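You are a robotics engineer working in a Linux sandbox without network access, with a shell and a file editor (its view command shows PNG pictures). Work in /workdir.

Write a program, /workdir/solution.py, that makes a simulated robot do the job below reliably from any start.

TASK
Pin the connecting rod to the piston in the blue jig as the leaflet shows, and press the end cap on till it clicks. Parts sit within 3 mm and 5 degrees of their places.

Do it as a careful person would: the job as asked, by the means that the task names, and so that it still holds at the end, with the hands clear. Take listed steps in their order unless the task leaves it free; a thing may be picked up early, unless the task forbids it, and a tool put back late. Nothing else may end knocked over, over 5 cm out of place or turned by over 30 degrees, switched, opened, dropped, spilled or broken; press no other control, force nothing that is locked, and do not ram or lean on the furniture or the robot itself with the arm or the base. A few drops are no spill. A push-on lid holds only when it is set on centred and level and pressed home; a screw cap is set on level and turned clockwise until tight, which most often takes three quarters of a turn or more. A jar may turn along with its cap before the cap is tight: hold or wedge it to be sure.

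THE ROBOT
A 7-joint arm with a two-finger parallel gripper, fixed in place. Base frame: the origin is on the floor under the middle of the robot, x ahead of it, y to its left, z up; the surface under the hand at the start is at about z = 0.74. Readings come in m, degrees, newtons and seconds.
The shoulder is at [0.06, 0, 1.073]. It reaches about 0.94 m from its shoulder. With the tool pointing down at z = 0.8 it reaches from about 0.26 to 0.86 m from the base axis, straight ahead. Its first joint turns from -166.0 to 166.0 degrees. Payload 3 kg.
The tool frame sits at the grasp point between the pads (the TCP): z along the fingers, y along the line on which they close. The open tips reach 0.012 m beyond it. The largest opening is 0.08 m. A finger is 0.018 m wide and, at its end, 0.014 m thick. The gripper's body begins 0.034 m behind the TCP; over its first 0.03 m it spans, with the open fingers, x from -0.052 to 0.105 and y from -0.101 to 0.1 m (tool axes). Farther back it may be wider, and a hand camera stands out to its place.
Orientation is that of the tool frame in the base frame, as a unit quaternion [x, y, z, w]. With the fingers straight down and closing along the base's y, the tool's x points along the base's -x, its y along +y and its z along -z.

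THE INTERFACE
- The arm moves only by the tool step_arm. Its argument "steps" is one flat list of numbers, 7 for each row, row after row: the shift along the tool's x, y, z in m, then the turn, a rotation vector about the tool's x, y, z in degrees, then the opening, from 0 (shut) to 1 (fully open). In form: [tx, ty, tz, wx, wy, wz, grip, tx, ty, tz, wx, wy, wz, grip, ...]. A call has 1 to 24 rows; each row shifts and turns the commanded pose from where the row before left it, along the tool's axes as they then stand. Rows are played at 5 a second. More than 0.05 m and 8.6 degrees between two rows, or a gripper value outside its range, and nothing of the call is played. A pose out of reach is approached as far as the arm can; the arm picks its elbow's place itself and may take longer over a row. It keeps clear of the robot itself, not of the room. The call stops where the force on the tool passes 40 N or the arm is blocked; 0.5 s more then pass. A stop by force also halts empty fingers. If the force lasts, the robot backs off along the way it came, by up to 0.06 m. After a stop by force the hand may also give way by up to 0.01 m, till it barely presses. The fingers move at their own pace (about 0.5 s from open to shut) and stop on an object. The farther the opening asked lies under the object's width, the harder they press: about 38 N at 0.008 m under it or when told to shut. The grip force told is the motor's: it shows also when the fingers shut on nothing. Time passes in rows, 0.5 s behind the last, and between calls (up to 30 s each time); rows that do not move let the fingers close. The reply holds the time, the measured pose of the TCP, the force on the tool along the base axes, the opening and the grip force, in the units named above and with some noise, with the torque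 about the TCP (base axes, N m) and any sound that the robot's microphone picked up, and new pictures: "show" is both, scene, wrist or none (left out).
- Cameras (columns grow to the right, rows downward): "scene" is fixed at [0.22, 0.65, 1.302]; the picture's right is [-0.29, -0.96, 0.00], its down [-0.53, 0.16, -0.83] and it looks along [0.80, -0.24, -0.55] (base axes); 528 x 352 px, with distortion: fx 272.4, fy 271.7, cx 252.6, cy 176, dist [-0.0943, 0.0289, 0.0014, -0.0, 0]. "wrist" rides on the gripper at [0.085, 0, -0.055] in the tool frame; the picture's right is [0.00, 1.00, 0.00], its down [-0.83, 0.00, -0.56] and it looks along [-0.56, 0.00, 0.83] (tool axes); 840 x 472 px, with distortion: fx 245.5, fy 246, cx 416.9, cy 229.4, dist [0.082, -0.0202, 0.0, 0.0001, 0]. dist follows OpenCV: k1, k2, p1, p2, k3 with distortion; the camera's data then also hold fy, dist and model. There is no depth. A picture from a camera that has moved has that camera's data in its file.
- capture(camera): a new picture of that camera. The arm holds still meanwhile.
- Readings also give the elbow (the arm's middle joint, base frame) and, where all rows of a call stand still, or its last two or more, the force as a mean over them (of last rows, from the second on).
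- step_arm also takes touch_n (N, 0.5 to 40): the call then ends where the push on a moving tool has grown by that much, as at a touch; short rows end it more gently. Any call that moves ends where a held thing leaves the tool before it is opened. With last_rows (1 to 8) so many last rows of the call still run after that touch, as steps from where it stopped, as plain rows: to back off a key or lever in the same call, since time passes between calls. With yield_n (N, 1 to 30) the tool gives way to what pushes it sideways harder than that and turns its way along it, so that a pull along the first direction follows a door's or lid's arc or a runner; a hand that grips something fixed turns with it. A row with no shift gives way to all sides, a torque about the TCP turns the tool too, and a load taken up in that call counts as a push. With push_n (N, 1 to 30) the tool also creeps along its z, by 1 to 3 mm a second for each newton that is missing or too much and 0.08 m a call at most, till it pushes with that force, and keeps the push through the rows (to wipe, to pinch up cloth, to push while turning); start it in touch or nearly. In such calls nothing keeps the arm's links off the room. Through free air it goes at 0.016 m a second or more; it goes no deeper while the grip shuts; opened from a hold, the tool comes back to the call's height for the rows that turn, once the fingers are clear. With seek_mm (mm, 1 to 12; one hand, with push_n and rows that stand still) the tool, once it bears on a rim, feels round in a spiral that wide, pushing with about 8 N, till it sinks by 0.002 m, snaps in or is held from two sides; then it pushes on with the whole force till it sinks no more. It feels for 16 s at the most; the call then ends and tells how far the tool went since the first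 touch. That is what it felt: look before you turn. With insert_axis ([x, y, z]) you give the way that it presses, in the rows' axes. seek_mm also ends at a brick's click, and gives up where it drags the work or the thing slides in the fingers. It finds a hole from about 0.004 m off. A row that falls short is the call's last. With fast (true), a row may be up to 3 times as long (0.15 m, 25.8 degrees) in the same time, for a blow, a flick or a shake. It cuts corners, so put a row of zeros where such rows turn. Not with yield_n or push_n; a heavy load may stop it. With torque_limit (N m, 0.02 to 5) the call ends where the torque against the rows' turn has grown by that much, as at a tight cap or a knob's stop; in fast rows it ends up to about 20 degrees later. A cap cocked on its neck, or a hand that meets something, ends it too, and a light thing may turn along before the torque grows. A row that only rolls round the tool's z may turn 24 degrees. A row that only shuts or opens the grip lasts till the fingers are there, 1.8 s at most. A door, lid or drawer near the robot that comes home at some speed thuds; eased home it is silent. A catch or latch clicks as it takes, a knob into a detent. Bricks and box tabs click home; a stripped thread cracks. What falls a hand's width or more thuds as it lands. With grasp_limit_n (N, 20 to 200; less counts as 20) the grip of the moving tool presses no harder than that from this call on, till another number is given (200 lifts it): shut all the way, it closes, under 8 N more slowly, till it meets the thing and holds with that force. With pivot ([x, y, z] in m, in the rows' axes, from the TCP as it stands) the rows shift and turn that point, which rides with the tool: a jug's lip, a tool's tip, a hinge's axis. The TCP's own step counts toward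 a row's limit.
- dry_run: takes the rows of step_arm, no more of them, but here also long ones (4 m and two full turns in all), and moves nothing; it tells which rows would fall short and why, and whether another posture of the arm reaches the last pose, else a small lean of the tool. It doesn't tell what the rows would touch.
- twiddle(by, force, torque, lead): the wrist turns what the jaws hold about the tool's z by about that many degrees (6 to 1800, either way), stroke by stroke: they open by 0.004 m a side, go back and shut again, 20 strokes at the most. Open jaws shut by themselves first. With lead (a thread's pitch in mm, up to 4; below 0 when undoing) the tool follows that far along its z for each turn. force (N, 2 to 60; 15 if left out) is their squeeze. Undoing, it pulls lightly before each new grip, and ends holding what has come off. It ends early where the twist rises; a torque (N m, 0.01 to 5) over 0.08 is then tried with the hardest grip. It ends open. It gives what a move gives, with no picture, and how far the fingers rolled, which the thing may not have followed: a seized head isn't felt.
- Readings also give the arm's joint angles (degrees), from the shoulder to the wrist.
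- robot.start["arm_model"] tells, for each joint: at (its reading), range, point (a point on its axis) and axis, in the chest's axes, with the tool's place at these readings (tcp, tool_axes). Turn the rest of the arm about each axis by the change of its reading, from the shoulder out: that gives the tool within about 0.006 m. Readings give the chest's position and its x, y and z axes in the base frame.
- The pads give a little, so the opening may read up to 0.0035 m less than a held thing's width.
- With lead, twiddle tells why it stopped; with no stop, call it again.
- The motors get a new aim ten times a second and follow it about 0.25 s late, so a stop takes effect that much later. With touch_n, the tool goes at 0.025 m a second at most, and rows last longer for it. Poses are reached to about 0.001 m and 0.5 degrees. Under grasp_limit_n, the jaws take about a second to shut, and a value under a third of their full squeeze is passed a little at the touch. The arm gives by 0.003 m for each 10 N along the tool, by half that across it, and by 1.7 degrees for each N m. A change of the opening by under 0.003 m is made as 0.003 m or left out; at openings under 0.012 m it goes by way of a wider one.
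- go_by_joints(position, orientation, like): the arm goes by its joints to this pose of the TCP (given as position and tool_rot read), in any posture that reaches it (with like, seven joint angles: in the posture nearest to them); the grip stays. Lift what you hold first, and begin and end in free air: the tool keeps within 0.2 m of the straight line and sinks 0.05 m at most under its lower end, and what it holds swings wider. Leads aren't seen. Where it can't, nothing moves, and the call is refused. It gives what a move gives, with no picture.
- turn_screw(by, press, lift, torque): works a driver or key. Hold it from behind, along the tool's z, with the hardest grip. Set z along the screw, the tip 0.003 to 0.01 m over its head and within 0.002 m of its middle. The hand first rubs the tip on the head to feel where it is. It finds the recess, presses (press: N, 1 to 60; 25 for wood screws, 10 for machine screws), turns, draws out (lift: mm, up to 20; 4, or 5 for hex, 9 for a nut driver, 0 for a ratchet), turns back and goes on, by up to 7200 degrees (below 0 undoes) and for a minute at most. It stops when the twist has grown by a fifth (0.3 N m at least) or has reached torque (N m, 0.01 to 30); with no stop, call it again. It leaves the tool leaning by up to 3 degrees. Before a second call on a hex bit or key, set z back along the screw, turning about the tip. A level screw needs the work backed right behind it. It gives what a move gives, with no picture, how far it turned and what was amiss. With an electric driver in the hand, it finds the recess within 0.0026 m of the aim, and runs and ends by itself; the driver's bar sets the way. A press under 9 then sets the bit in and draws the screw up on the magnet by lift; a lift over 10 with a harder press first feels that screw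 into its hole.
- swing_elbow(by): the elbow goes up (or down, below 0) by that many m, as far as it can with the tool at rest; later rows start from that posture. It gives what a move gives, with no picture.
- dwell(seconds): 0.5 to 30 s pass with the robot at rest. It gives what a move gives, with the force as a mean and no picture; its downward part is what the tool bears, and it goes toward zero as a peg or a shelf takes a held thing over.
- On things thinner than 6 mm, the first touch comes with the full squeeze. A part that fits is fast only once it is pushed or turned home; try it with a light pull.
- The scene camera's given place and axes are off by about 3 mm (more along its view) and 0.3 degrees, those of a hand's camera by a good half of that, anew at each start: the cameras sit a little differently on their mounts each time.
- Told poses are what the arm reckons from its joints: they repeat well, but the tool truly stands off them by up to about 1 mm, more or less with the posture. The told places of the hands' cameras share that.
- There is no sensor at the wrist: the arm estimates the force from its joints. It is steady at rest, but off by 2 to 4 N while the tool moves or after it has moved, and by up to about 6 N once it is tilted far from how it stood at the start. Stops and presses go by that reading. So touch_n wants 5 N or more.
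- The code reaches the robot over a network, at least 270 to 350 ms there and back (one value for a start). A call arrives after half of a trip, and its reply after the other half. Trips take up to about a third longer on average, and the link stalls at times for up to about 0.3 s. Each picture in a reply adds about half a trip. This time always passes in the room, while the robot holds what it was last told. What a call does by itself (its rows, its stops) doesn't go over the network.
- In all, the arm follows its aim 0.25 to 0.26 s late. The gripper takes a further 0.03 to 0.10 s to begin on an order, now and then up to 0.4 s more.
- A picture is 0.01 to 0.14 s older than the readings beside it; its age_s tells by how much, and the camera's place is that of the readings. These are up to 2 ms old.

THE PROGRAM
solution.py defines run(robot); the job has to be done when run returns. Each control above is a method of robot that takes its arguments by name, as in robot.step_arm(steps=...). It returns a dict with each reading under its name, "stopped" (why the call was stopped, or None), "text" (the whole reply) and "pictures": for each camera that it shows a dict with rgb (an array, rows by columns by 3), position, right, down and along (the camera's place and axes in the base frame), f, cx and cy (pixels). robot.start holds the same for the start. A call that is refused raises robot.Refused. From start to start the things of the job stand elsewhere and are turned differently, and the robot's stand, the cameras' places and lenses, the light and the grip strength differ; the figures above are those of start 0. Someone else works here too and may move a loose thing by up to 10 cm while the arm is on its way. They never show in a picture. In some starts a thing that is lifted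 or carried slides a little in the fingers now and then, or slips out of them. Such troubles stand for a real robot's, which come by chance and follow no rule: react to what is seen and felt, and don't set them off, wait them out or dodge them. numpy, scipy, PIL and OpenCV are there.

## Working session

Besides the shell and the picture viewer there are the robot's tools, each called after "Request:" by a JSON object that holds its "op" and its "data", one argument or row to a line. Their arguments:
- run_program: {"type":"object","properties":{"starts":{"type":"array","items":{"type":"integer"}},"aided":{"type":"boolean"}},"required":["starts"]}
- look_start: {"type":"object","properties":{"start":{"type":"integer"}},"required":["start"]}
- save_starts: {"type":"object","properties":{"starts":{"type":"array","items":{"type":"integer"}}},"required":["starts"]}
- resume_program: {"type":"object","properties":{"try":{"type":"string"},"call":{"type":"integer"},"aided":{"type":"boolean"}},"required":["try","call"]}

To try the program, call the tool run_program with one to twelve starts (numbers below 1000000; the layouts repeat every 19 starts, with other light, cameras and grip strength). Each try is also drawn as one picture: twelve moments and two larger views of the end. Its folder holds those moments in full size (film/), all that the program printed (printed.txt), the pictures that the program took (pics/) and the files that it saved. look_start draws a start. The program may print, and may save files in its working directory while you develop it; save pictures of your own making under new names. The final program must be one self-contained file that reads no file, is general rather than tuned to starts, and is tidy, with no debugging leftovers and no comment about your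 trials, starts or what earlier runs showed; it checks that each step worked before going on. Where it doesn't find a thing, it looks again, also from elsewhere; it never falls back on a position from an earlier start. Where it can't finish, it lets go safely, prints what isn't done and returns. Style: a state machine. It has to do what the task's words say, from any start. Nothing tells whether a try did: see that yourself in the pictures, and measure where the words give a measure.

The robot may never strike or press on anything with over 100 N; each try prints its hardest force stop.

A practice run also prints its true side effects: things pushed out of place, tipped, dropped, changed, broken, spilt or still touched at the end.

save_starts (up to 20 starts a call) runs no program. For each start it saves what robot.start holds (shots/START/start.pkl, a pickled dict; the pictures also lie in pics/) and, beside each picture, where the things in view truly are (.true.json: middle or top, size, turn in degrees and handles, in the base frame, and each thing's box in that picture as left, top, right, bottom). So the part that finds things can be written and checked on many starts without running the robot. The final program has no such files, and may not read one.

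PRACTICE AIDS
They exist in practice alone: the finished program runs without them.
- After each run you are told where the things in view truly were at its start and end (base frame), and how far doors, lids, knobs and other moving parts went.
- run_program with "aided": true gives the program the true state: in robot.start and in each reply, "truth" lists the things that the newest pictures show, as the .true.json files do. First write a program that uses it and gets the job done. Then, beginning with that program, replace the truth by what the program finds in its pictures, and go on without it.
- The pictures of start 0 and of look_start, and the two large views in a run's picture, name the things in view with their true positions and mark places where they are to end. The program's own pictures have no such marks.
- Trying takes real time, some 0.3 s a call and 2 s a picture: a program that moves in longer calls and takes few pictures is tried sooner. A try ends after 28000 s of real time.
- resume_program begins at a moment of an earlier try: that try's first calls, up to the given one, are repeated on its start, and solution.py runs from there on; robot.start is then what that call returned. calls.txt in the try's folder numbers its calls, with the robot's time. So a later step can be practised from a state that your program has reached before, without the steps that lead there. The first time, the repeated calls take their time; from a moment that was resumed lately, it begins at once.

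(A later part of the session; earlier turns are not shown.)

```bash
cd /workdir && ls && wc -l src/* && cat build.sh && cat src/10_geometry.py src/20_models.py
```

```text
__pycache__
build.sh
dev
pics
runs
shots
solution.py
src
start0
  196 src/10_geometry.py
   72 src/20_models.py
  222 src/30_vision.py
  334 src/35_find.py
  302 src/40_motion.py
  220 src/45_plan.py
  452 src/50_job.py
 1798 total
#!/bin/bash
# build.sh -> final ; build.sh dev [extra] -> with hooks
cd /workdir
cat src/[1-5]*.py > solution.py
if [ "$1" = dev ]; then
  { echo; echo "EXTRA = r'''"; [ -n "$2" ] && cat dev/extra_$2.py; echo "'''"; cat dev/debug.py; } >> solution.py
fi
python -m py_compile solution.py
"""Pins a connecting rod to a piston in the blue jig and presses the end cap on.

The job runs as a state machine (class Job). Things are found by colour in the hand camera's
pictures and measured by fitting their edges; every move is checked against a model of the bench.
Lengths are in metres unless a name says mm. A pose is a 4 x 4 matrix in the base frame.
"""
import collections
import copy
import functools
import itertools

import cv2
import numpy as np
from scipy.spatial import ConvexHull
from scipy.spatial.transform import Rotation

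MM = 1e-3
X, Y, Z = np.eye(3)


# ---------------------------------------------------------------- geometry

def pose(position=(0, 0, 0), rotation=None):
    result = np.eye(4)
    result[:3, 3] = position
    if rotation is not None:
        result[:3, :3] = rotation
    return result


def turn(axis, degrees):
    return pose(rotation=cv2.Rodrigues(np.radians(degrees) * np.asarray(axis, float))[0])


def shift_mm(x=0.0, y=0.0, z=0.0):
    return pose(np.array([x, y, z]) * MM)


def twist(vector):
    """The pose for three shifts and a rotation vector."""
    return pose(vector[:3], cv2.Rodrigues(np.asarray(vector[3:], float))[0])


def inverse(frame):
    return pose(-frame[:3, :3].T @ frame[:3, 3], frame[:3, :3].T)


def apply(frame, points):
    return np.asarray(points) @ frame[:3, :3].T + frame[:3, 3]


def moved(frame, shift):
    return pose(frame[:3, 3] + shift, frame[:3, :3])


def unit(vectors):
    return vectors / np.maximum(np.linalg.norm(vectors, axis=-1, keepdims=True), 1e-12)


def level(vector):
    return unit(vector * (1, 1, 0))


def heading(vector):
    return np.degrees(np.arctan2(vector[1], vector[0]))


def wrap(degrees, middle=0.0):
    return (degrees - middle + 180.0) % 360.0 - 180.0 + middle


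def angle_between(a, b):
    return np.degrees(np.arccos(np.clip(unit(a) @ unit(b), -1, 1)))


def rotation_vector(frame):
    return Rotation.from_matrix(frame[:3, :3]).as_rotvec()


def swing(source, target):
    """The shortest turn that takes one direction to another."""
    return turn(unit(np.cross(source, target) + 1e-9 * X), angle_between(source, target))


def gap(a, b):
    return float(np.linalg.norm(a[:3, 3] - b[:3, 3]))


def turn_gap(a, b):
    return float(np.degrees(np.linalg.norm(rotation_vector(inverse(a) @ b))))


def raised(frame, mm):
    return moved(frame, mm * MM * Z)


class Shape:
    """A rigid thing as convex pieces, with points along the edges that a picture can show.

    Rings are the rims of holes and screws; edges less than skin_mm under the surface count as in sight.
    """

    def __init__(self, pieces_mm, rings_mm=(), spacing_mm=3.0, skin_mm=0.25):
        self.skin = skin_mm * MM
        self.hulls = [ConvexHull(np.asarray(piece, float) * MM) for piece in pieces_mm]
        self.planes = [np.unique(hull.equations.round(7), axis=0) for hull in self.hulls]
        self.corners = [hull.points[hull.vertices] for hull in self.hulls]
        self.vertices = np.vstack(self.corners)
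        rows = [row for hull in self.hulls for row in self._hull_edges(hull, spacing_mm * MM)]
        rows += [row for ring in rings_mm for row in self._ring_edges(*ring, spacing_mm)]
        rows = np.array(rows)
        rows = rows[self.distance(rows[:, :3]) > -self.skin]
        self.points, self.tangents, self.normals_a, self.normals_b = np.split(rows[:, :12], 4, axis=1)
        self.sharp, self.lengths = rows[:, 12] > 0, rows[:, 13]
        self.low, self.high = self.vertices.min(axis=0), self.vertices.max(axis=0)
        self.middle = (self.low + self.high) / 2
        probes = np.vstack([self.vertices, self.points])
        self.probes = probes[np.unique((probes / (2.5 * MM)).round(), axis=0, return_index=True)[1]]

    @staticmethod
    def _hull_edges(hull, spacing):
        for face, neighbours in enumerate(hull.neighbors):
            for opposite, other in enumerate(neighbours):
                a, b = hull.equations[face, :3], hull.equations[other, :3]
                if other < face or a @ b > 0.9999:
                    continue
                start, end = hull.points[np.delete(hull.simplices[face], opposite)]
                length = np.linalg.norm(end - start)
                count = max(1, round(length / spacing))
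                for part in (np.arange(count) + 0.5) / count:
                    yield np.r_[start + part * (end - start), unit(end - start), a, b, a @ b < 0.9, length / count]

    @staticmethod
    def _ring_edges(centre, radius, normal, spacing):
        u = np.roll(np.abs(normal), 1)
        v = np.cross(normal, u)
        count = max(24, round(2 * np.pi * radius / spacing))
        for angle in np.arange(count) * 2 * np.pi / count:
            point = np.add(centre, radius * (np.cos(angle) * u + np.sin(angle) * v))
            tangent = np.cos(angle) * v - np.sin(angle) * u
            yield np.r_[point * MM, tangent, normal, normal, 1, 2 * np.pi * radius * MM / count]

    def distance(self, points):
        """Signed distance of points to the shape; never too large outside it."""
        return np.min([(points @ planes[:, :3].T + planes[:, 3]).max(axis=1) for planes in self.planes], axis=0)

    def nearest(self, points, far=0.03):
        points = points[np.all((points > self.low - far) & (points < self.high + far), axis=1)]
        return min(far, self.distance(points).min()) if len(points) else far

    def hides(self, points, eye):
        """Which points the shape hides from the eye, all in the shape's frame."""
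        hidden = np.zeros(len(points), bool)
        for planes in self.planes:
            here = points @ planes[:, :3].T + planes[:, 3] + self.skin
            there = planes[:, :3] @ eye + planes[:, 3] + self.skin
            with np.errstate(divide='ignore', invalid='ignore'):
                crossing = here / (here - there)
            enters = np.where(here > 0, np.where(there > 0, np.inf, crossing), 0).max(axis=1)
            leaves = np.where((here <= 0) & (there > 0), crossing, 1).min(axis=1)
            hidden |= enters < leaves
        return hidden

    def facing(self, eye):
        """Which edge points show as a crease or an outline from the eye."""
        sight = eye - self.points
        a, b = (sight * self.normals_a).sum(axis=-1) > 0, (sight * self.normals_b).sum(axis=-1) > 0
        return np.where(self.sharp, a | b, a ^ b)


def box(xs, ys, zs):
    return list(itertools.product(xs, ys, zs))


def prism_y(profile_xz, ys):
    return [(x, y, z) for x, z in profile_xz for y in ys]


def prism_x(profile_yz, xs):
    return [(x, y, z) for y, z in profile_yz for x in xs]


def circle(radius, sides=48):
    angles = np.arange(sides) * 2 * np.pi / sides
    return radius * np.c_[np.cos(angles), np.sin(angles)]


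def turned(profile_rz, x=0.0, y=0.0, sides=48):
    """A body of revolution about an upright axis."""
    return [(x + u, y + v, z) for radius, z in profile_rz for u, v in circle(radius, sides)]


def mirrored(*pieces):
    return [np.array(piece) * (1, side, 1) for piece in pieces for side in (1, -1)]


# ---------------------------------------------------------------- the things, in mm

def cradle(x):
    """The cream blocks that take a piston whose bore stands at x."""
    pieces = [box((-21, 12.4), (-13, 13), (12, 19)),
              prism_y([(30.6, 12), (42.1, 12), (42.1, 37.2), (35.1, 37.2), (30.6, 31.2)], (-18, 18))]
    pieces += mirrored(prism_x([(14, 12), (31, 12), (31, 26.5), (25, 26.5), (14, 15.2)], (-21, 29.1)))
    return [np.add(piece, (x, 0, 0)) for piece in pieces]


def screws(x, y, z, radius=5):
    return [((sx * x, sy * y, z), radius, Z) for sx in (1, -1) for sy in (1, -1)]


def piston_shape():
    """Origin where bore and axis cross, x to the crown, z to the side without the circlip."""
    crown = np.array(turned([(27, 14.6), (27, 30), (26.2, 31)]))[:, [2, 0, 1]]
    angles = np.linspace(-1, 1, 17) * np.arcsin(21.1 / 27)
    skirt = prism_x([(side * 27 * np.cos(a), 27 * np.sin(a)) for a in angles for side in (1, -1)], (-21, 15.1))
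    return Shape([crown, skirt], [((0, 0, side * 20.2), 7.2, side * Z) for side in (1, -1)], skin_mm=1.0)


def rod_shape():
    """Origin in the big end, x to the small end."""
    shank = box((16,), (-8.8, 8.8), (-5, 5)) + box((80,), (-5.6, 5.6), (-5, 5))
    eyes = [((x, 0, side * 8), radius, side * Z) for x, radius in ((0, 14.3), (88, 7.2)) for side in (1, -1)]
    return Shape([turned([(19.8, -8), (19.8, 8)]), turned([(11.3, -8), (11.3, 8)], 88, sides=32), shank], eyes)


@functools.lru_cache(None)
def finger_pieces(opening_mm):
    half = opening_mm / 2
    pad = box((-9, 9), (half, half + 14), (-7, 12))
    stem = box((-9, 9), (half + 6, half + 16), (-7,)) + box((-10.5, 10.5), (half + 14, half + 27), (-36, -27))
    return mirrored(pad, stem, box((-12, 12), (half + 6, half + 27), (-36, -24)))


@functools.lru_cache(None)
def gripper_outline(opening_mm):
    """What the hand camera sees of the gripper, in the tool frame."""
    return Shape(finger_pieces(opening_mm) + [box((-52, 24), (-130, 130), (-70, -34))], spacing_mm=10)


@functools.lru_cache(None)
def gripper_shape(opening_mm):
    """Fingers, body, camera, camera stalk and wrist, in the tool frame."""
    return Shape(finger_pieces(opening_mm) + [
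        prism_y([(33, -33), (-33, -33), (-53, -45.5), (-53, -135), (33, -135)], (-104, 104)),
        prism_y([(70, -62), (98.5, -51), (113, -70), (87, -88)], (-26, 26)),
        prism_y([(30, -84), (30, -102), (85, -64), (90, -82)], (-8, 8)),
        turned([(60, -290), (60, -135)], sides=12)], spacing_mm=8)


JIG = Shape([box((-117, 117), (-49.6, 49.6), (0, 12)),
             prism_y([(-102.7, 12), (26.1, 12), (26.1, 26.8), (23.1, 31.8), (-102.7, 31.8)], (-27, 27))]
            + mirrored(prism_x([(20.4, 31.8), (27, 31.8), (27, 36.9), (22.4, 36.9)], (-102.7, -32.4)),
                       turned([(3, 31.8), (3, 37.7)], -22.6, 14.9, 24))
            + cradle(48.5), screws(106.6, 39, 12.8))
NEST = Shape([box((-50, 50), (-50, 50), (0, 12))] + cradle(-10), screws(40, 39.5, 12.8))
SOCKET = Shape([box((-29.5, 29.5), (-29.5, 29.5), (0, 4)), turned([(14, 4), (14, 16)], sides=24)],
               screws(22, 22, 4.8))
LEAFLET = Shape([prism_y([(0, 0), (134, 264), (140, 264), (190, 0)], (-211, 211))], spacing_mm=10)
PISTON = piston_shape()
ROD = rod_shape()
PIN = Shape([turned([(6, -17.75), (7, -16.75), (7, 16.75), (6, 17.75)], sides=32)],
            [((0, 0, side * 17.75), 3.7, side * Z) for side in (1, -1)], spacing_mm=2)
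CAP = Shape([turned([(9.5, 0), (9.5, 4.3), (3, 5.6)], sides=32), turned([(5.8, -4.3), (6.9, -3), (6.9, 0)], sides=32)],
            spacing_mm=2)
SHAPES = {'jig': JIG, 'nest': NEST, 'socket': SOCKET, 'leaflet': LEAFLET,
          'piston': PISTON, 'rod': ROD, 'pin': PIN, 'cap': CAP}
```

```bash
cd /workdir && cat src/50_job.py
```

```text
# ---------------------------------------------------------------- the job

BENCH_HEIGHT = 0.74
PARTS = ('piston', 'rod', 'pin', 'cap')
STEPS = {'piston': 'the piston laid in the jig', 'rod': 'the rod slid into the piston',
         'pin': 'the pin dropped through both', 'cap': 'the end cap pressed home'}
FIXTURES = {'nest': shift_mm(228.3), 'socket': shift_mm(-197.7, 35.2)}
PATIENCE = 14
EMPTY = 5 * MM


class Job:
    """Each state is a method that does one step, checks it and returns the next state."""

    def __init__(self, robot):
        self.robot = robot
        self.arm = Arm(robot)
        self.bench = Bench(BENCH_HEIGHT)
        self.places = self.bench.places
        self.hand = Hand(self.arm, self.bench)
        self.planner = Planner(self.arm, self.bench)
        self.done = 0
        self.overview, self.leads = [], {}
        self.handled, self.misses = set(), []
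        self.move, self.shove, self.origin, self.first_hold = None, None, None, None
        self.visits = collections.Counter()

    @property
    def part(self):
        return PARTS[self.done]

    @property
    def mouth(self):
        return self.places['piston'] @ shift_mm(z=FLAT_MM)

    def run(self):
        state = self.find_jig
        while state:
            state = self.step(state)

    def step(self, state):
        self.visits[state, self.done] += 1
        if self.visits[state, self.done] > PATIENCE:
            return self.finish
        try:
            return state()
        except (Trouble, self.robot.Refused, ValueError) as trouble:
            print(f'{state.__name__}: {trouble}')
            return self.recover

    def rounds(self, state):
        """How often a state has run before during the present step."""
        return max(0, self.visits[state, self.done] - 1)

    # ---- getting to know the bench

    def face(self, jig):
        outward = heading(jig[:3, 3])
        self.bench.facing = pose(jig[:3, 3]) @ turn(Z, outward + wrap(2 * (heading(jig[:3, 1]) - outward)) / 2)

    def lookout(self, eye, yaw=0.0, lean=0.0):
        return camera_pose(apply(self.bench.facing, eye), heading(self.bench.facing[:3, 0]) + yaw, lean)

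    def find_jig(self):
        pictures, rounds = self.robot.start['pictures'], self.rounds(self.find_jig)
        views = [View(pictures['scene']), View(pictures['wrist'], self.robot.start['grip_width'])]
        if rounds:
            bearing = self.arm.bearing(views[1].eye) + 30 * (rounds // 2) * (-1) ** rounds
            self.bench.facing = turn(Z, wrap(bearing)) @ pose((0.6, 0, self.bench.height))
            views = list(filter(None, [self.hand.look_from(self.lookout((x, 0, 0.36)) for x in (-0.2, -0.15))]))
        for rough in jig_candidates(views, self.bench.height) if views else ():
            self.face(rough)
            view = self.hand.look_from(self.lookout((x, 0, 0.24)) for x in (-0.12, -0.18, -0.06))
            jig, quality = fit_jig([view], rough) if view else (None, 0)
            if quality > 0.4:
                self.places['jig'] = jig
                self.face(jig)
                return self.survey
        return self.find_jig

    def survey(self):
        self.hand.untwist()
        wide, low = [(0, 0), (0.1, 0.04), (-0.08, 0.06)][self.rounds(self.survey) % 3]
        near = [[self.lookout((-0.2, side * (0.2 + wide), 0.28 - low), 0, lean) for lean in (-15, -8, 0)]
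                for side in (-1, 0, 1)]
        far = [[self.lookout((x, side * (0.22 + wide), 0.26 - low)) for x in np.arange(0.02, -0.2, -0.03)]
               for side in (1, 0, -1)]
        self.overview = list(filter(None, map(self.hand.look_from, near + far)))
        if 'leaflet' not in self.places and self.overview:
            leaflet, merit = find_leaflet(self.overview, self.bench.facing)
            if merit > 0.5:
                self.places['leaflet'] = leaflet
        close = [[self.lookout(np.subtract(eye, (back, 0, 0)), yaw, lean * (1 - back / 0.1))
                  for back in (0, 0.02, 0.04, 0.06, 0.08)]
                 for eye, yaw, lean in (((0, 0.09, 0.17), -85, 0), ((-0.14, 0, 0.15), 0, 22),
                                        ((-0.03, 0, 0.19), 0, -25), ((0, -0.09, 0.17), 90, 0))]
        self.overview += filter(None, map(self.hand.look_from, close))
        if len(self.overview) < 4:
            raise Trouble('the bench cannot be looked over')
        return self.find_parts if 'nest' in self.places else self.calibrate_camera

    def calibrate_camera(self):
        jig, mount, quality = calibrate(self.overview, self.places['jig'])
        if quality < 0.4:
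            raise Trouble('the views of the jig do not agree')
        self.places['jig'], self.bench.height, self.arm.mount = jig, jig[2, 3], mount
        for name, offset in FIXTURES.items():
            self.places[name] = fit(self.overview, SHAPES[name], jig @ offset, RESTING, (8, 5, 3, 2))[0]
        return self.find_parts

    def find_parts(self):
        loose = [name for name in ('piston', 'rod', 'cap', 'pin') if name in PARTS[self.done:]]
        for name in loose:
            self.places.pop(name, None)
        for name in loose:
            fallen = name == self.part and (name in self.handled or self.rounds(self.find_parts) > 1)
            self.leads[name] = leads(self.overview, name, self.bench, fallen)
            self.follow_lead(name)
        return self.locate

    def follow_lead(self, name):
        self.places.pop(name, None)
        if self.leads[name]:
            self.places[name] = self.leads[name].pop(0)

    # ---- taking a part

    def middle(self, name):
        return apply(self.places[name], SHAPES[name].middle)

    def locate(self):
        name = self.part
        if name not in self.places:
            return self.survey
        expected, views = self.places[name], self.hand.look_round(self.middle(name))
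        least = 0.55 if self.rounds(self.survey) < 2 else 0.4
        found = [item for item in recognise_again(views, name, expected, self.bench)
                 if item.merit > least and sum(gap(item.place, miss) < 5 * MM for miss in self.misses) < 2]
        if not found:
            nearby = leads(views, name, self.bench) if views else []
            self.leads[name] += [lead for lead in nearby[:1] if gap(lead, expected) > 0.01]
            self.follow_lead(name)
            return self.locate
        place = max(found, key=lambda item: item.score).place
        if name == 'piston' and place[:3, 2] @ expected[:3, 2] < 0:
            place = place @ turn(X, 180)
        self.places[name], self.leads[name] = place, []
        if np.linalg.norm(self.middle(name) - apply(expected, SHAPES[name].middle)) > 0.025:
            return self.locate
        return self.find_circlip if name == 'piston' else self.choose_grip

    def wrong_side_up(self):
        """Whether the circlip is on the piston's z side, as far as a look into the bore can tell."""
        place, evidence = self.places['piston'], 0.0
        sides = [(sign, place @ turn(X, 90 - 90 * sign)) for sign in (1, -1) if sign * place[2, 2] > -0.2]
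        looks = ((sign, side, view) for sign, side in sides for view in self.hand.look_into(side @ shift_mm(z=FLAT_MM)))
        for sign, side, view in itertools.islice(looks, 4):
            evidence += sign * circlip_sign(view, fit([view], PISTON, side, freedom(1, 1))[0])
            if abs(evidence) > 0.4:
                break
        return evidence > 0

    def find_circlip(self):
        if self.wrong_side_up():
            self.places['piston'] = self.places['piston'] @ turn(X, 180)
        return self.choose_grip

    def choose_grip(self):
        """A rod on its edge is tipped over first; a part that offers no grip is pushed to where it may offer one."""
        name, place = self.part, self.places[self.part]
        if name == 'rod' and abs(place[2, 2]) < 0.5 and self.bench.headroom(ROD, place) < 3 * MM:
            self.shove = self.planner.shove(name, place[:3, 3] + 8 * MM * Z, level(np.outer((1, -1), place[:3, 2])))
            if self.shove:
                return self.nudge
        self.move = self.planner.plan(name, self.overview)
        if self.move:
            return self.pick
        self.shove = self.planner.shove(name, self.middle(name), np.c_[circle(1, 12), np.zeros(12)])
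        if self.shove is None:
            raise Trouble(f'there is no room to grip the {name}')
        return self.nudge

    def nudge(self):
        self.handled.add(self.part)
        self.arm.grip(0)
        self.hand.travel(raised(self.shove.tool, 45))
        if not self.arm.descend(self.shove.tool):
            raise Trouble(f'the fingers met something beside the {self.part}')
        self.arm.feel(self.shove.shift, 10)
        self.places[self.part] = moved(self.places[self.part], 0.9 * self.shove.shift)
        self.arm.follow([moved(self.arm.aim, -0.1 * self.shove.shift), raised(self.arm.aim, 45)], 0.01)
        self.arm.grip(FULL_OPENING)
        return self.check_last

    def pick(self):
        name, grip, expected = self.part, self.move.grip, self.places[self.part]
        shape, others = SHAPES[name], self.bench.others(name)
        self.hand.travel(raised(grip.tool, 45))
        self.arm.grip(self.move.opening)
        above = self.arm.look()
        place, _, _, merit = sight([above], name, expected, freedom((2, 2, 0.3), 1), self.bench)
        if merit < 0.35 or gap(place, expected) > 5 * MM:
            return self.locate
        self.handled.add(name)
        if not self.arm.descend(moved(grip.tool, (place - expected)[:3, 3])):
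            raise Trouble(f'the fingers met something on the way to the {name}')
        beside = self.arm.look()
        self.origin = fit([above, beside], shape, place, freedom(1, 1), others=others)[0]
        self.arm.grip(0)
        if self.arm.width < EMPTY:
            self.misses.append(expected)
        if abs(self.arm.width - grip.width + 1.5 * MM) > 3.5 * MM:
            raise Trouble(f'the fingers did not close on the {name}')
        hold = inverse(beside.tool) @ self.origin
        hold[1, 3] += (apply(inverse(grip.tool) @ expected, shape.middle) - apply(hold, shape.middle))[1]
        self.hand.load, self.hand.hold, self.first_hold = name, hold, hold
        del self.places[name]
        return self.lift

    def lift(self):
        name = self.part
        off_seat = (inverse(self.places['jig'] @ SEATS['rod']) @ self.origin)[:3, 3] / MM
        if name == 'rod' and abs(off_seat[1]) < 10 and -ROD_STROKE_MM < off_seat[0] < 10:
            out = -(ROD_STROKE_MM + off_seat[0]) * MM * self.places['jig'][:3, 0]
            self.origin = moved(self.origin, out)
            self.arm.follow([moved(self.arm.aim, out)], 4 * MM)
        self.arm.follow([raised(self.arm.aim, 35)], 0.01)
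        self.measure_load()
        if not self.move.into_jig:
            return self.set_aside
        return {'piston': self.lay_piston, 'rod': self.lay_rod, 'pin': self.insert_pin, 'cap': self.set_cap}[name]

    # ---- handling what the hand holds

    @property
    def load(self):
        return self.arm.tool @ self.hand.hold

    def holding_at(self, place):
        return place @ inverse(self.hand.hold)

    def check_grip(self):
        if self.arm.width < EMPTY:
            raise Trouble(f'the {self.hand.load} has slipped out')

    def measure_load(self):
        self.check_grip()
        view = self.arm.look()
        if self.hand.load in ('piston', 'rod') or self.move.into_jig:
            self.hand.hold, _ = measure_held(view, self.hand.load, [self.first_hold, self.hand.hold])
        return view

    def bring(self, base, goal, height_mm, within_mm):
        """Brings the load over a goal that lies on another thing, measuring both in the same picture.

        Each correction comes down from above, since joint friction would swallow a small side step.
        """
        relative, name = inverse(self.places[base]) @ goal, self.hand.load
        self.hand.travel(self.holding_at(raised(goal, height_mm + 12)))
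        for attempt in range(8):
            view = self.measure_load()
            load = view.tool @ self.hand.hold
            goal = fit([view], SHAPES[base], self.places[base], freedom((1, 1, 0.3), 0.2), (3, 2, 1.5),
                       self.bench.others(base) + [(SHAPES[name], load)])[0] @ relative
            tool = self.holding_at(goal)
            if self.bench.hand_room(tool, self.arm.width, slack=1) < -2 * MM or not self.arm.can_reach(tool, 1):
                raise Trouble(f'the {name} sits too badly in the fingers')
            wanted, slack = raised(goal, height_mm), 1 + 0.25 * max(0, attempt - 2)
            if (np.linalg.norm((wanted - load)[:2, 3]) < slack * within_mm * MM and gap(wanted, load) < 2 * MM
                    and turn_gap(wanted, load) < slack * 0.7):
                return goal
            miss = inverse(view.tool) @ self.holding_at(wanted)
            aim = self.arm.aim @ twist((1 if attempt < 2 else 0.7) * np.r_[miss[:3, 3], rotation_vector(miss)])
            if not self.arm.play(self.arm.path([raised(aim, 6), aim], 4 * MM), touch_n=12):
                raise Trouble(f'the {name} met something')
        raise Trouble(f'the {name} cannot be lined up')

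    def feed(self, goal, direction, beyond_mm, touch_n):
        """Moves the load along a line to its goal, past passing friction; returns the mm that it fell short."""
        def left_mm():
            return direction @ (goal - self.load)[:3, 3] / MM

        for _ in range(10):
            before = left_mm()
            touched = self.arm.feel((before + beyond_mm) * MM * direction, touch_n, 2 * MM)
            self.check_grip()
            if not touched or left_mm() < 1.2 or left_mm() > before - 1:
                break
        return left_mm()

    def let_go(self):
        self.places[self.hand.load], self.hand.load = self.load, None
        self.arm.grip(self.arm.width + 9 * MM)
        self.arm.follow([raised(self.arm.aim, 45)], 0.01)
        self.arm.grip(FULL_OPENING)

    def set_aside(self):
        self.hand.travel(self.holding_at(raised(self.move.goal, 20)))
        self.measure_load()
        self.arm.follow([self.holding_at(raised(self.move.goal, 8))], 0.01)
        self.feed(self.move.goal, -Z, 4, 6)
        self.let_go()
        return self.check_last

    # ---- the steps of the leaflet

    def lay_piston(self):
        seat = self.bring('jig', self.move.goal, 20, 0.5)
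        self.feed(seat, -Z, 2, 7)
        self.let_go()
        return self.check_piston

    def lay_rod(self):
        start = self.bring('jig', self.move.goal @ shift_mm(-ROD_STROKE_MM), 7, 0.5)
        over_dowels = self.holding_at(self.move.goal @ shift_mm(-16))
        if self.bench.hand_room(over_dowels, self.arm.width) < 0.7 * MM:
            raise Trouble('the fingers would catch on the dowels')
        if self.feed(start, -Z, 1, 6) > 2.5:
            raise Trouble('the rod does not come down between the rails')
        return self.slide_rod

    def slide_rod(self):
        self.feed(self.move.goal, self.move.goal[:3, 0], 2, 12)
        self.let_go()
        return self.check_rod

    def insert_pin(self):
        goal = self.bring('piston', self.move.goal, ENTERED_MM['pin'] + 2.5, 0.4)
        short = self.feed(goal, -Z, 3, 9)
        if short > ENTERED_MM['pin'] - 3:
            self.arm.seek_hole(8, 4)
            short = (self.load - goal)[2, 3] / MM
        if short > 2.5:
            raise Trouble('the pin does not go in')
        self.let_go()
        return self.check_pin

    def set_cap(self):
        goal = self.bring('piston', self.move.goal, ENTERED_MM['cap'] + 2.5, 0.5)
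        self.arm.sounds.clear()
        self.feed(goal, -Z, 0.7, 6)
        self.let_go()
        return self.check_cap

    def press(self, top_mm, end_mm, force_n):
        """Presses down over the bore with the shut fingertips; heights count from the piston's flat."""
        start = apply(self.mouth, (0, 0, (top_mm + 12 + 8) * MM))
        tools = [tool_pose(start, heading(self.mouth[:3, 0]) + yaw) for yaw in (0, 180, 90, -90)]
        self.arm.grip(0)
        self.hand.travel(min(tools, key=lambda tool: not self.arm.can_reach(tool)))
        self.arm.feel((end_mm - top_mm - 8) * MM * Z, force_n, 1 * MM)
        self.arm.follow([raised(self.arm.aim, 40)], 0.01)
        self.arm.grip(FULL_OPENING)

    def push_pin(self):
        self.press((inverse(self.mouth) @ self.places['pin'])[2, 3] / MM + 17.75, -1, 12)
        return self.check_pin

    def press_cap(self):
        self.press(10, -8, min(36, 25 + 6 * self.rounds(self.press_cap)))
        return self.check_cap

    # ---- checking the steps; a failed check falls back on the one before

    def view_work(self):
        """Close pictures of the bore, with the piston measured anew, and how well it agrees with them."""
        seat = self.planner.seat('piston')
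        views = self.hand.look_round(apply(seat, (0, 0, 0.012)))
        if not views:
            raise Trouble('the jig cannot be looked at')
        piston, quality = fit(views, PISTON, seat, freedom(2, 3), others=self.bench.others('piston', 'pin', 'cap'))
        if quality > 0.35:
            self.places['piston'] = piston
        return views, quality

    def check_last(self):
        return (self.locate, self.check_piston, self.check_rod, self.check_pin)[self.done]

    def check_piston(self):
        _, quality = self.view_work()
        off = inverse(self.planner.seat('piston')) @ self.places['piston']
        seated = quality > 0.35 and gap(off, UPRIGHT) < 1.8 * MM and turn_gap(off, UPRIGHT) < 2.5
        self.done = int(seated and (self.done > 0 or not self.wrong_side_up()))
        return self.locate

    def check_rod(self):
        views, _ = self.view_work()
        starts = [self.planner.seat('rod') @ shift_mm(-back) for back in range(0, ROD_STROKE_MM, 4)]
        rod = max((sight(views, 'rod', start, freedom((3, 3, 1), (1, 1, 2)), self.bench) for start in starts),
                  key=lambda item: item.score)
        eye_mm = apply(inverse(self.places['piston']) @ rod.place, (88 * MM, 0, 0)) / MM
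        if rod.merit > 0.45:
            self.places['rod'] = rod.place
        self.done = 2 if rod.merit > 0.45 and abs(eye_mm[0]) < 2 and abs(eye_mm[1]) < 2.5 else 1
        return self.locate if self.done == 2 else self.check_piston

    def check_pin(self):
        views, _ = self.view_work()
        height_mm, merit = pin_end(views, self.places['piston'])
        if merit < 0.85:
            self.done = 2
            return self.check_rod
        self.places['pin'] = self.places['piston'] @ shift_mm(z=height_mm - 17.75)
        if height_mm > FLAT_MM + 1:
            return self.push_pin
        self.done = 3
        return self.locate

    def check_cap(self):
        views, _ = self.view_work()
        cap, quality = best_fit(views, CAP, [raised(self.mouth, mm) for mm in (0, 2, 4)], usual=freedom(2, 5))
        off = (inverse(self.mouth) @ cap)[:3, 3] / MM
        if quality < 0.4 or colour_shares(views, 'cap', cap)[0] < 0.5 or np.linalg.norm(off[:2]) > 2.5:
            return self.check_pin
        self.places['cap'] = cap
        clicked = any(word in sound for sound in self.arm.sounds for word in ('snap', 'click'))
        if off[2] > (1.5 if clicked else 0.8) or not (clicked or self.visits[self.press_cap, self.done] > 2):
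            return self.press_cap
        self.done = 4
        return self.finish

    # ---- when something has gone wrong, and at the end

    def recover(self):
        """Backs off. A part still in the hand goes back where it came from; a lost one is sought under the hand."""
        if self.hand.load and self.arm.width < EMPTY:
            rest = resting(SHAPES[self.hand.load], pose(rotation=self.load[:3, :3]))
            self.places[self.hand.load], self.hand.load = moved(rest, self.bench.below(self.load[:3, 3])), None
        if not self.hand.load:
            self.arm.grip(max(self.arm.width + 9 * MM, self.arm.opening))
        self.arm.follow([raised(self.arm.aim, 35)], 0.01)
        if self.hand.load:
            self.move = self.move._replace(goal=self.origin)
            return self.set_aside
        self.arm.grip(FULL_OPENING)
        return self.check_last if 'nest' in self.places else self.find_jig

    def finish(self):
        """Lets go of anything still held, takes the hand clear and says what is left."""
        try:
            if self.hand.load:
                self.arm.feel((self.bench.height - self.arm.tool[2, 3]) * Z, 7, 5 * MM)
                self.let_go()
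            self.arm.follow([raised(self.arm.aim, 60)], 0.02)
        except (Trouble, self.robot.Refused) as trouble:
            print(f'finish: {trouble}')
        left = ', '.join(STEPS[name] for name in PARTS[self.done:])
        print(f'Not done: {left}.' if left else 'Done: the rod is pinned to the piston and the end cap is home.')


def run(robot):
    Job(robot).run()
```

```bash
cd /workdir && cat src/45_plan.py
```

```text
# ---------------------------------------------------------------- choosing grips

SEATS = {'piston': shift_mm(47.7, 0, 40.1), 'rod': shift_mm(-40, 0, 39.8)}
ROD_STROKE_MM = 39
FLAT_MM = 21.1
ENTERED_MM = {'pin': 17.0, 'cap': 2.0}

Grip = collections.namedtuple('Grip', 'tool width cost')
Move = collections.namedtuple('Move', 'grip opening goal into_jig')
Shove = collections.namedtuple('Shove', 'tool shift cost')


def holds(name, place):
    """Where the pads may take a part: point and closing line, width, reach of the tips below it, and a cost."""
    x, y, z = place[:3, :3].T
    fan = [turn(Z, yaw)[:3, 0] for yaw in range(0, 180, 15)]
    if name == 'piston':
        roll = np.degrees(np.arcsin(abs(y[2])))
        for reach, cost in ((9, 0), (7, 4), (5, 10)):
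            if roll < 8:
                yield (5, 0, 0), y, 54, reach, cost
            elif abs(x[2]) < 0.8:
                yield (5 if roll < 35 else 21, 0, 0), level(np.cross(x, Z)), 54, reach, cost
            if abs(z[2]) < 0.15:
                yield (3, 0, 0), z, 2 * FLAT_MM, reach, cost + 10
        if abs(x[2]) < 0.3:
            up = unit(place[2, :3] * (0, 1, 1))
            yield 5 * X + (min(27, FLAT_MM / max(abs(up[2]), 0.1)) - 2) * up, x, 52, 9, 15
    elif name == 'rod' and abs(z[2]) > 0.7:
        for along in (35, 29, 41):
            yield (along, 0, 0), level(y), 20 - 0.1 * along, -0.5, 4 * abs(along - 35)
        for yaw in range(-45, 46, 15):
            yield (0, 0, 0), level(turn(Z, yaw)[:3, :3] @ y), 39.6, 1.3, 100 + abs(yaw) / 2
    elif name == 'rod':
        yield (30, 0, 0), level(z), 10, 8, 0
    elif name == 'pin' and abs(z[2]) > 0.9:
        for line in fan:
            yield (0, 0, 17.75 * np.sign(z[2])), line, 14, 13, 0
    elif name == 'pin':
        for along, reach in itertools.product((-14, -11, -6, 0, 6, 11, 14), (5.5, 3)):
            yield (0, 0, along), level(np.cross(z, Z)), 14, reach, abs(along) + 5 * (5.5 - reach)
        yield (0, 0, 0), level(z), 35.5, 5.5, 30
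    elif abs(z[2]) > 0.95:
        for line in fan:
            yield (0, 0, 2.1), line, 19, 3.2 if z[2] > 0 else 2.2, 0
    else:
        for reach in (3.5, 5.5, 7.5):
            yield (0, 0, 2.1), level(np.cross(z, Z)), 19, reach, 0
        yield (0, 0, 0.6), level(z), np.ptp(apply(place, CAP.vertices) @ level(z)) / MM, 3.5, 60


def grips(name, place):
    """Tool poses that take a part where it is."""
    for point_mm, line, width_mm, reach_mm, cost in holds(name, place):
        point = apply(place, np.array(point_mm) * MM)
        asides_mm = (0, -2.5, 2.5, -5, 5) if name in ('pin', 'cap') else (0,)
        for across, lean, aside in itertools.product((line, -line), range(-52, 37, 4), asides_mm):
            tool = tool_pose(point, heading(across) - 90, lean)
            tool = pose(point, (swing(tool[:3, 1], across) @ tool)[:3, :3])
            tool = tool @ shift_mm(aside, 0, -3 if name != 'pin' else 0)
            lowest = apply(tool, np.array([(-9, 0, 12), (9, 0, 12)]) * MM)[:, 2].min()
            tool = moved(tool, (point[2] - reach_mm * MM - lowest) * Z)
            on_pad = apply(inverse(tool), point) / MM
            margin_mm = min(9 - abs(on_pad[0]), 12 - on_pad[2], 3) if name in ('pin', 'cap') else 3
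            if margin_mm > 1:
                yield Grip(tool, width_mm * MM, cost + abs(lean) + 3 * abs(aside) + 15 * (3 - margin_mm))


def aimed(attitude, hold, position, yaw):
    """A part's pose with this attitude, turned about the upright so that the hand that holds it has this yaw."""
    return pose(position) @ turn(Z, yaw - tool_yaw(attitude @ inverse(hold))) @ attitude


def stood_up(place, axis, line, tilts):
    """The attitudes, with costs, after a turn about a level line that leaves an axis of a part so far off upright."""
    first = turn(line, np.degrees(np.arctan2(np.cross(axis, Z) @ line, axis[2])))
    upright = swing(first[:3, :3] @ axis, Z) @ first @ pose(rotation=place[:3, :3])
    return [(turn(line, signed) @ upright, 4 * (tilt - tilts[0])) for tilt in tilts for signed in {tilt, -tilt}]


def way_stations(name, place, line):
    """Attitudes to set a part down in when no grip serves for the jig, the most useful group first."""
    x, _, z = place[:3, :3].T
    if name == 'piston':
        groups = [[(PISTON_LYING @ turn(Y, pitch), 4 * abs(pitch)) for pitch in (0, 5, -5)],
                  stood_up(place, x, line, (0, 5)) if abs(x[2]) < 0.9 else []]
    elif name == 'rod':
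        groups = [[(turn(X, roll + flip), abs(roll)) for roll in (0, 20, -20) for flip in (0, 180)], []]
    elif name == 'pin':
        groups = [stood_up(place, z, line, (0, 4, 8)) + stood_up(place, -z, line, (0, 4, 8)), []]
    else:
        groups = [stood_up(place, z, line, (0, 10, 20, 30)),
                  stood_up(place, z, line, (90, 94, 98, 102, 106)) if z[2] < -0.4 else []]
    return groups + [[(pose(rotation=place[:3, :3]), 0)]]


class Planner:
    """Finds a grip that serves both where a part lies and where it is to go."""

    def __init__(self, arm, bench):
        self.arm, self.bench = arm, bench
        self.slack = 0

    def seat(self, name):
        if name in SEATS:
            return self.bench.places['jig'] @ SEATS[name]
        return self.bench.places['piston'] @ shift_mm(z=FLAT_MM - (22.25 if name == 'pin' else 0))

    def jig_goals(self, name, place, grip):
        """Poses in the jig at which the hand is to let the part go, each with a cost."""
        hold, seat = inverse(grip.tool) @ place, self.seat(name)
        if name == 'piston':
            yield seat, 0
        elif name == 'rod':
            if abs(place[2, 2]) > 0.7:
                yield seat @ turn(X, 0 if place[2, 2] > 0 else 180), 0 if hold[0, 0] > 0 else 60
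        elif abs(place[2, 2]) > 0.95 and 26 < angle_between(grip.tool[:3, :3] @ CAMERA_IN_TOOL[:3, 3], Z) < 75:
            mouth = apply(self.bench.places['piston'], (0, 0, FLAT_MM * MM))
            height = (17.75 if name == 'pin' else 4.4) - ENTERED_MM[name]
            for end, (yaw, cost) in itertools.product((1, -1) if name == 'pin' else (1,), ((0, 0), (180, 25))):
                attitude = swing(end * place[:3, 2], Z) @ pose(rotation=place[:3, :3])
                yield aimed(attitude, hold, mouth + height * MM * Z, heading(seat[:3, 0]) + yaw), cost

    def bench_goals(self, name, place, group, spots, grip):
        """Poses on the bench at which the hand can let the part go, each with a cost."""
        hold = inverse(grip.tool) @ place
        for attitude, cost in way_stations(name, place, level(grip.tool[:3, 1]))[group]:
            rest = resting(SHAPES[name], attitude)
            rest = moved(rest, -apply(rest, SHAPES[name].middle) * (1, 1, 0))
            if apply(rest @ inverse(hold), gripper_shape(round(grip.width / MM)).vertices)[:, 2].min() > 0.7 * MM:
                for spot, yaw in itertools.product(spots, (90, 45, 135, 0, -60)):
                    yield aimed(rest, hold, spot, self.arm.bearing(spot) + yaw), cost + abs(yaw - 90) / 3

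    def fits(self, tool, opening, skip=(), rise_mm=45):
        """The room that the hand has at a pose and on the way down to it; below zero if it cannot go there."""
        if not all(self.arm.can_reach(raised(tool, height), self.slack) for height in (0, rise_mm)):
            return -1.0
        least = 0.03
        for height in (0, 0.3 * rise_mm, 0.65 * rise_mm, rise_mm):
            if least > 0:
                least = min(least, self.bench.hand_room(raised(tool, height), opening, skip, self.slack))
        return least

    def best_move(self, name, place, goals_of, into_jig):
        takes = []
        for grip in grips(name, place):
            if self.bench.headroom(gripper_shape(80), grip.tool) > 0 and self.arm.can_reach(grip.tool, self.slack):
                for goal, cost in goals_of(grip):
                    tool = goal @ inverse(place) @ grip.tool
                    if tool_lean(tool) < 66 and abs(tool[2, 1]) < 0.35:
                        cost += 1.5 * tool_lean(tool) + abs(self.arm.wrist_turn(tool) - self.arm.wrist_turn(grip.tool)) / 20
                        takes.append((grip.cost + cost, grip, goal, tool))
        best, least, openings, refusals = None, np.inf, {}, 0
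        for cost, grip, goal, tool in sorted(takes, key=lambda take: take[0]):
            if cost > least or refusals > 12:
                break
            if id(grip) not in openings:
                openings[id(grip)] = self.opening_for(grip)
            opening, pinch = openings[id(grip)]
            cost += pinch + self.arm.strain(grip.tool) + self.arm.strain(tool)
            if cost < least and self.fits(tool, grip.width + 8 * MM, (name,)) > 0.7 * MM:
                if self.arm.rehearse([raised(grip.tool, 45), grip.tool, raised(grip.tool, 80), raised(tool, 50), tool]):
                    best, least = Move(grip, opening, goal, into_jig), cost
                else:
                    refusals += 1
        return best

    def opening_for(self, grip):
        """The opening that leaves most room on both sides of the fingers, and what its tightness costs."""
        best = 0.0, np.inf
        for play_mm, cost in ((22, 0), (14, 8), (8, 25)):
            opening = min(FULL_OPENING, grip.width + play_mm * MM)
            room_mm = self.fits(grip.tool, opening) / MM if cost < best[1] else 0
            if room_mm > 1.2:
                best = min(best, (opening, cost + 15 * max(0.0, 3 - room_mm)), key=lambda item: item[1])
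        return best

    def free_spots(self, name, views):
        """Empty green places between the robot and the jig, the roomiest first."""
        found = []
        for x, y in itertools.product((-0.15, -0.19), np.arange(-0.24, 0.25, 0.04)):
            spot = self.bench.below(apply(self.bench.facing, (x, y, 0)))
            patch = grid(pose(spot), 0.06, 0.06, 0.01)
            green = max(view.colour(view.project(patch), GREEN).mean() for view in views)
            apart = self.bench.apart(spot[None], name)[0]
            if green > 0.6 and apart > 0.07 and np.linalg.norm((spot - self.arm.shoulder)[:2]) > 0.36:
                found.append((min(apart, 0.14) - 0.1 * np.linalg.norm(spot - self.bench.places[name][:3, 3]), spot))
        return [spot for _, spot in sorted(found, key=lambda item: -item[0])[:2]]

    def plan(self, name, views):
        """The best move into the jig, else to a way station; narrower margins come last. None if there is none."""
        place, spots = self.bench.places[name], self.free_spots(name, views)
        aims = [functools.partial(self.jig_goals, name, place)]
        aims += [functools.partial(self.bench_goals, name, place, group, spots) for group in range(3)]
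        for slack, goals_of in itertools.product((0, 1), aims):
            self.slack = slack
            move = self.best_move(name, place, goals_of, goals_of is aims[0])
            if move:
                return move
        return None

    def shove(self, name, point, lines):
        """A push with the shut fingertips at a point of a part, along the line that best leads to open bench."""
        place, shape, fingers = self.bench.places[name], SHAPES[name], gripper_shape(0)
        shoves, open_bench = [], apply(self.bench.facing, (-0.17, 0, 0))
        for line in lines:
            if min(self.bench.room(shape, moved(raised(place, 3), mm * MM * line), (name,), 0) for mm in (15, 45)) < 0:
                continue
            for yaw, lean in itertools.product(range(0, 360, 45), (0, 20, 35)):
                tool = tool_pose(point, heading(line) + yaw, lean)
                tool = moved(tool, (point[2] - apply(tool, fingers.vertices)[:, 2].min()) * Z)
                while shape.nearest(apply(inverse(place) @ tool, fingers.probes)) < 3 * MM:
                    tool = moved(tool, -MM * line)
                if (self.fits(tool, 0) > MM
                        and all(self.fits(moved(tool, mm * MM * line), 0, (name,)) > MM for mm in (15, 30))):
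                    cost = lean + self.arm.strain(tool) + np.linalg.norm(point + 0.03 * line - open_bench) / MM
                    shoves.append(Shove(tool, 0.03 * line, cost + 10 * (yaw % 90 > 0)))
        return min(shoves, key=lambda item: item.cost, default=None)
```

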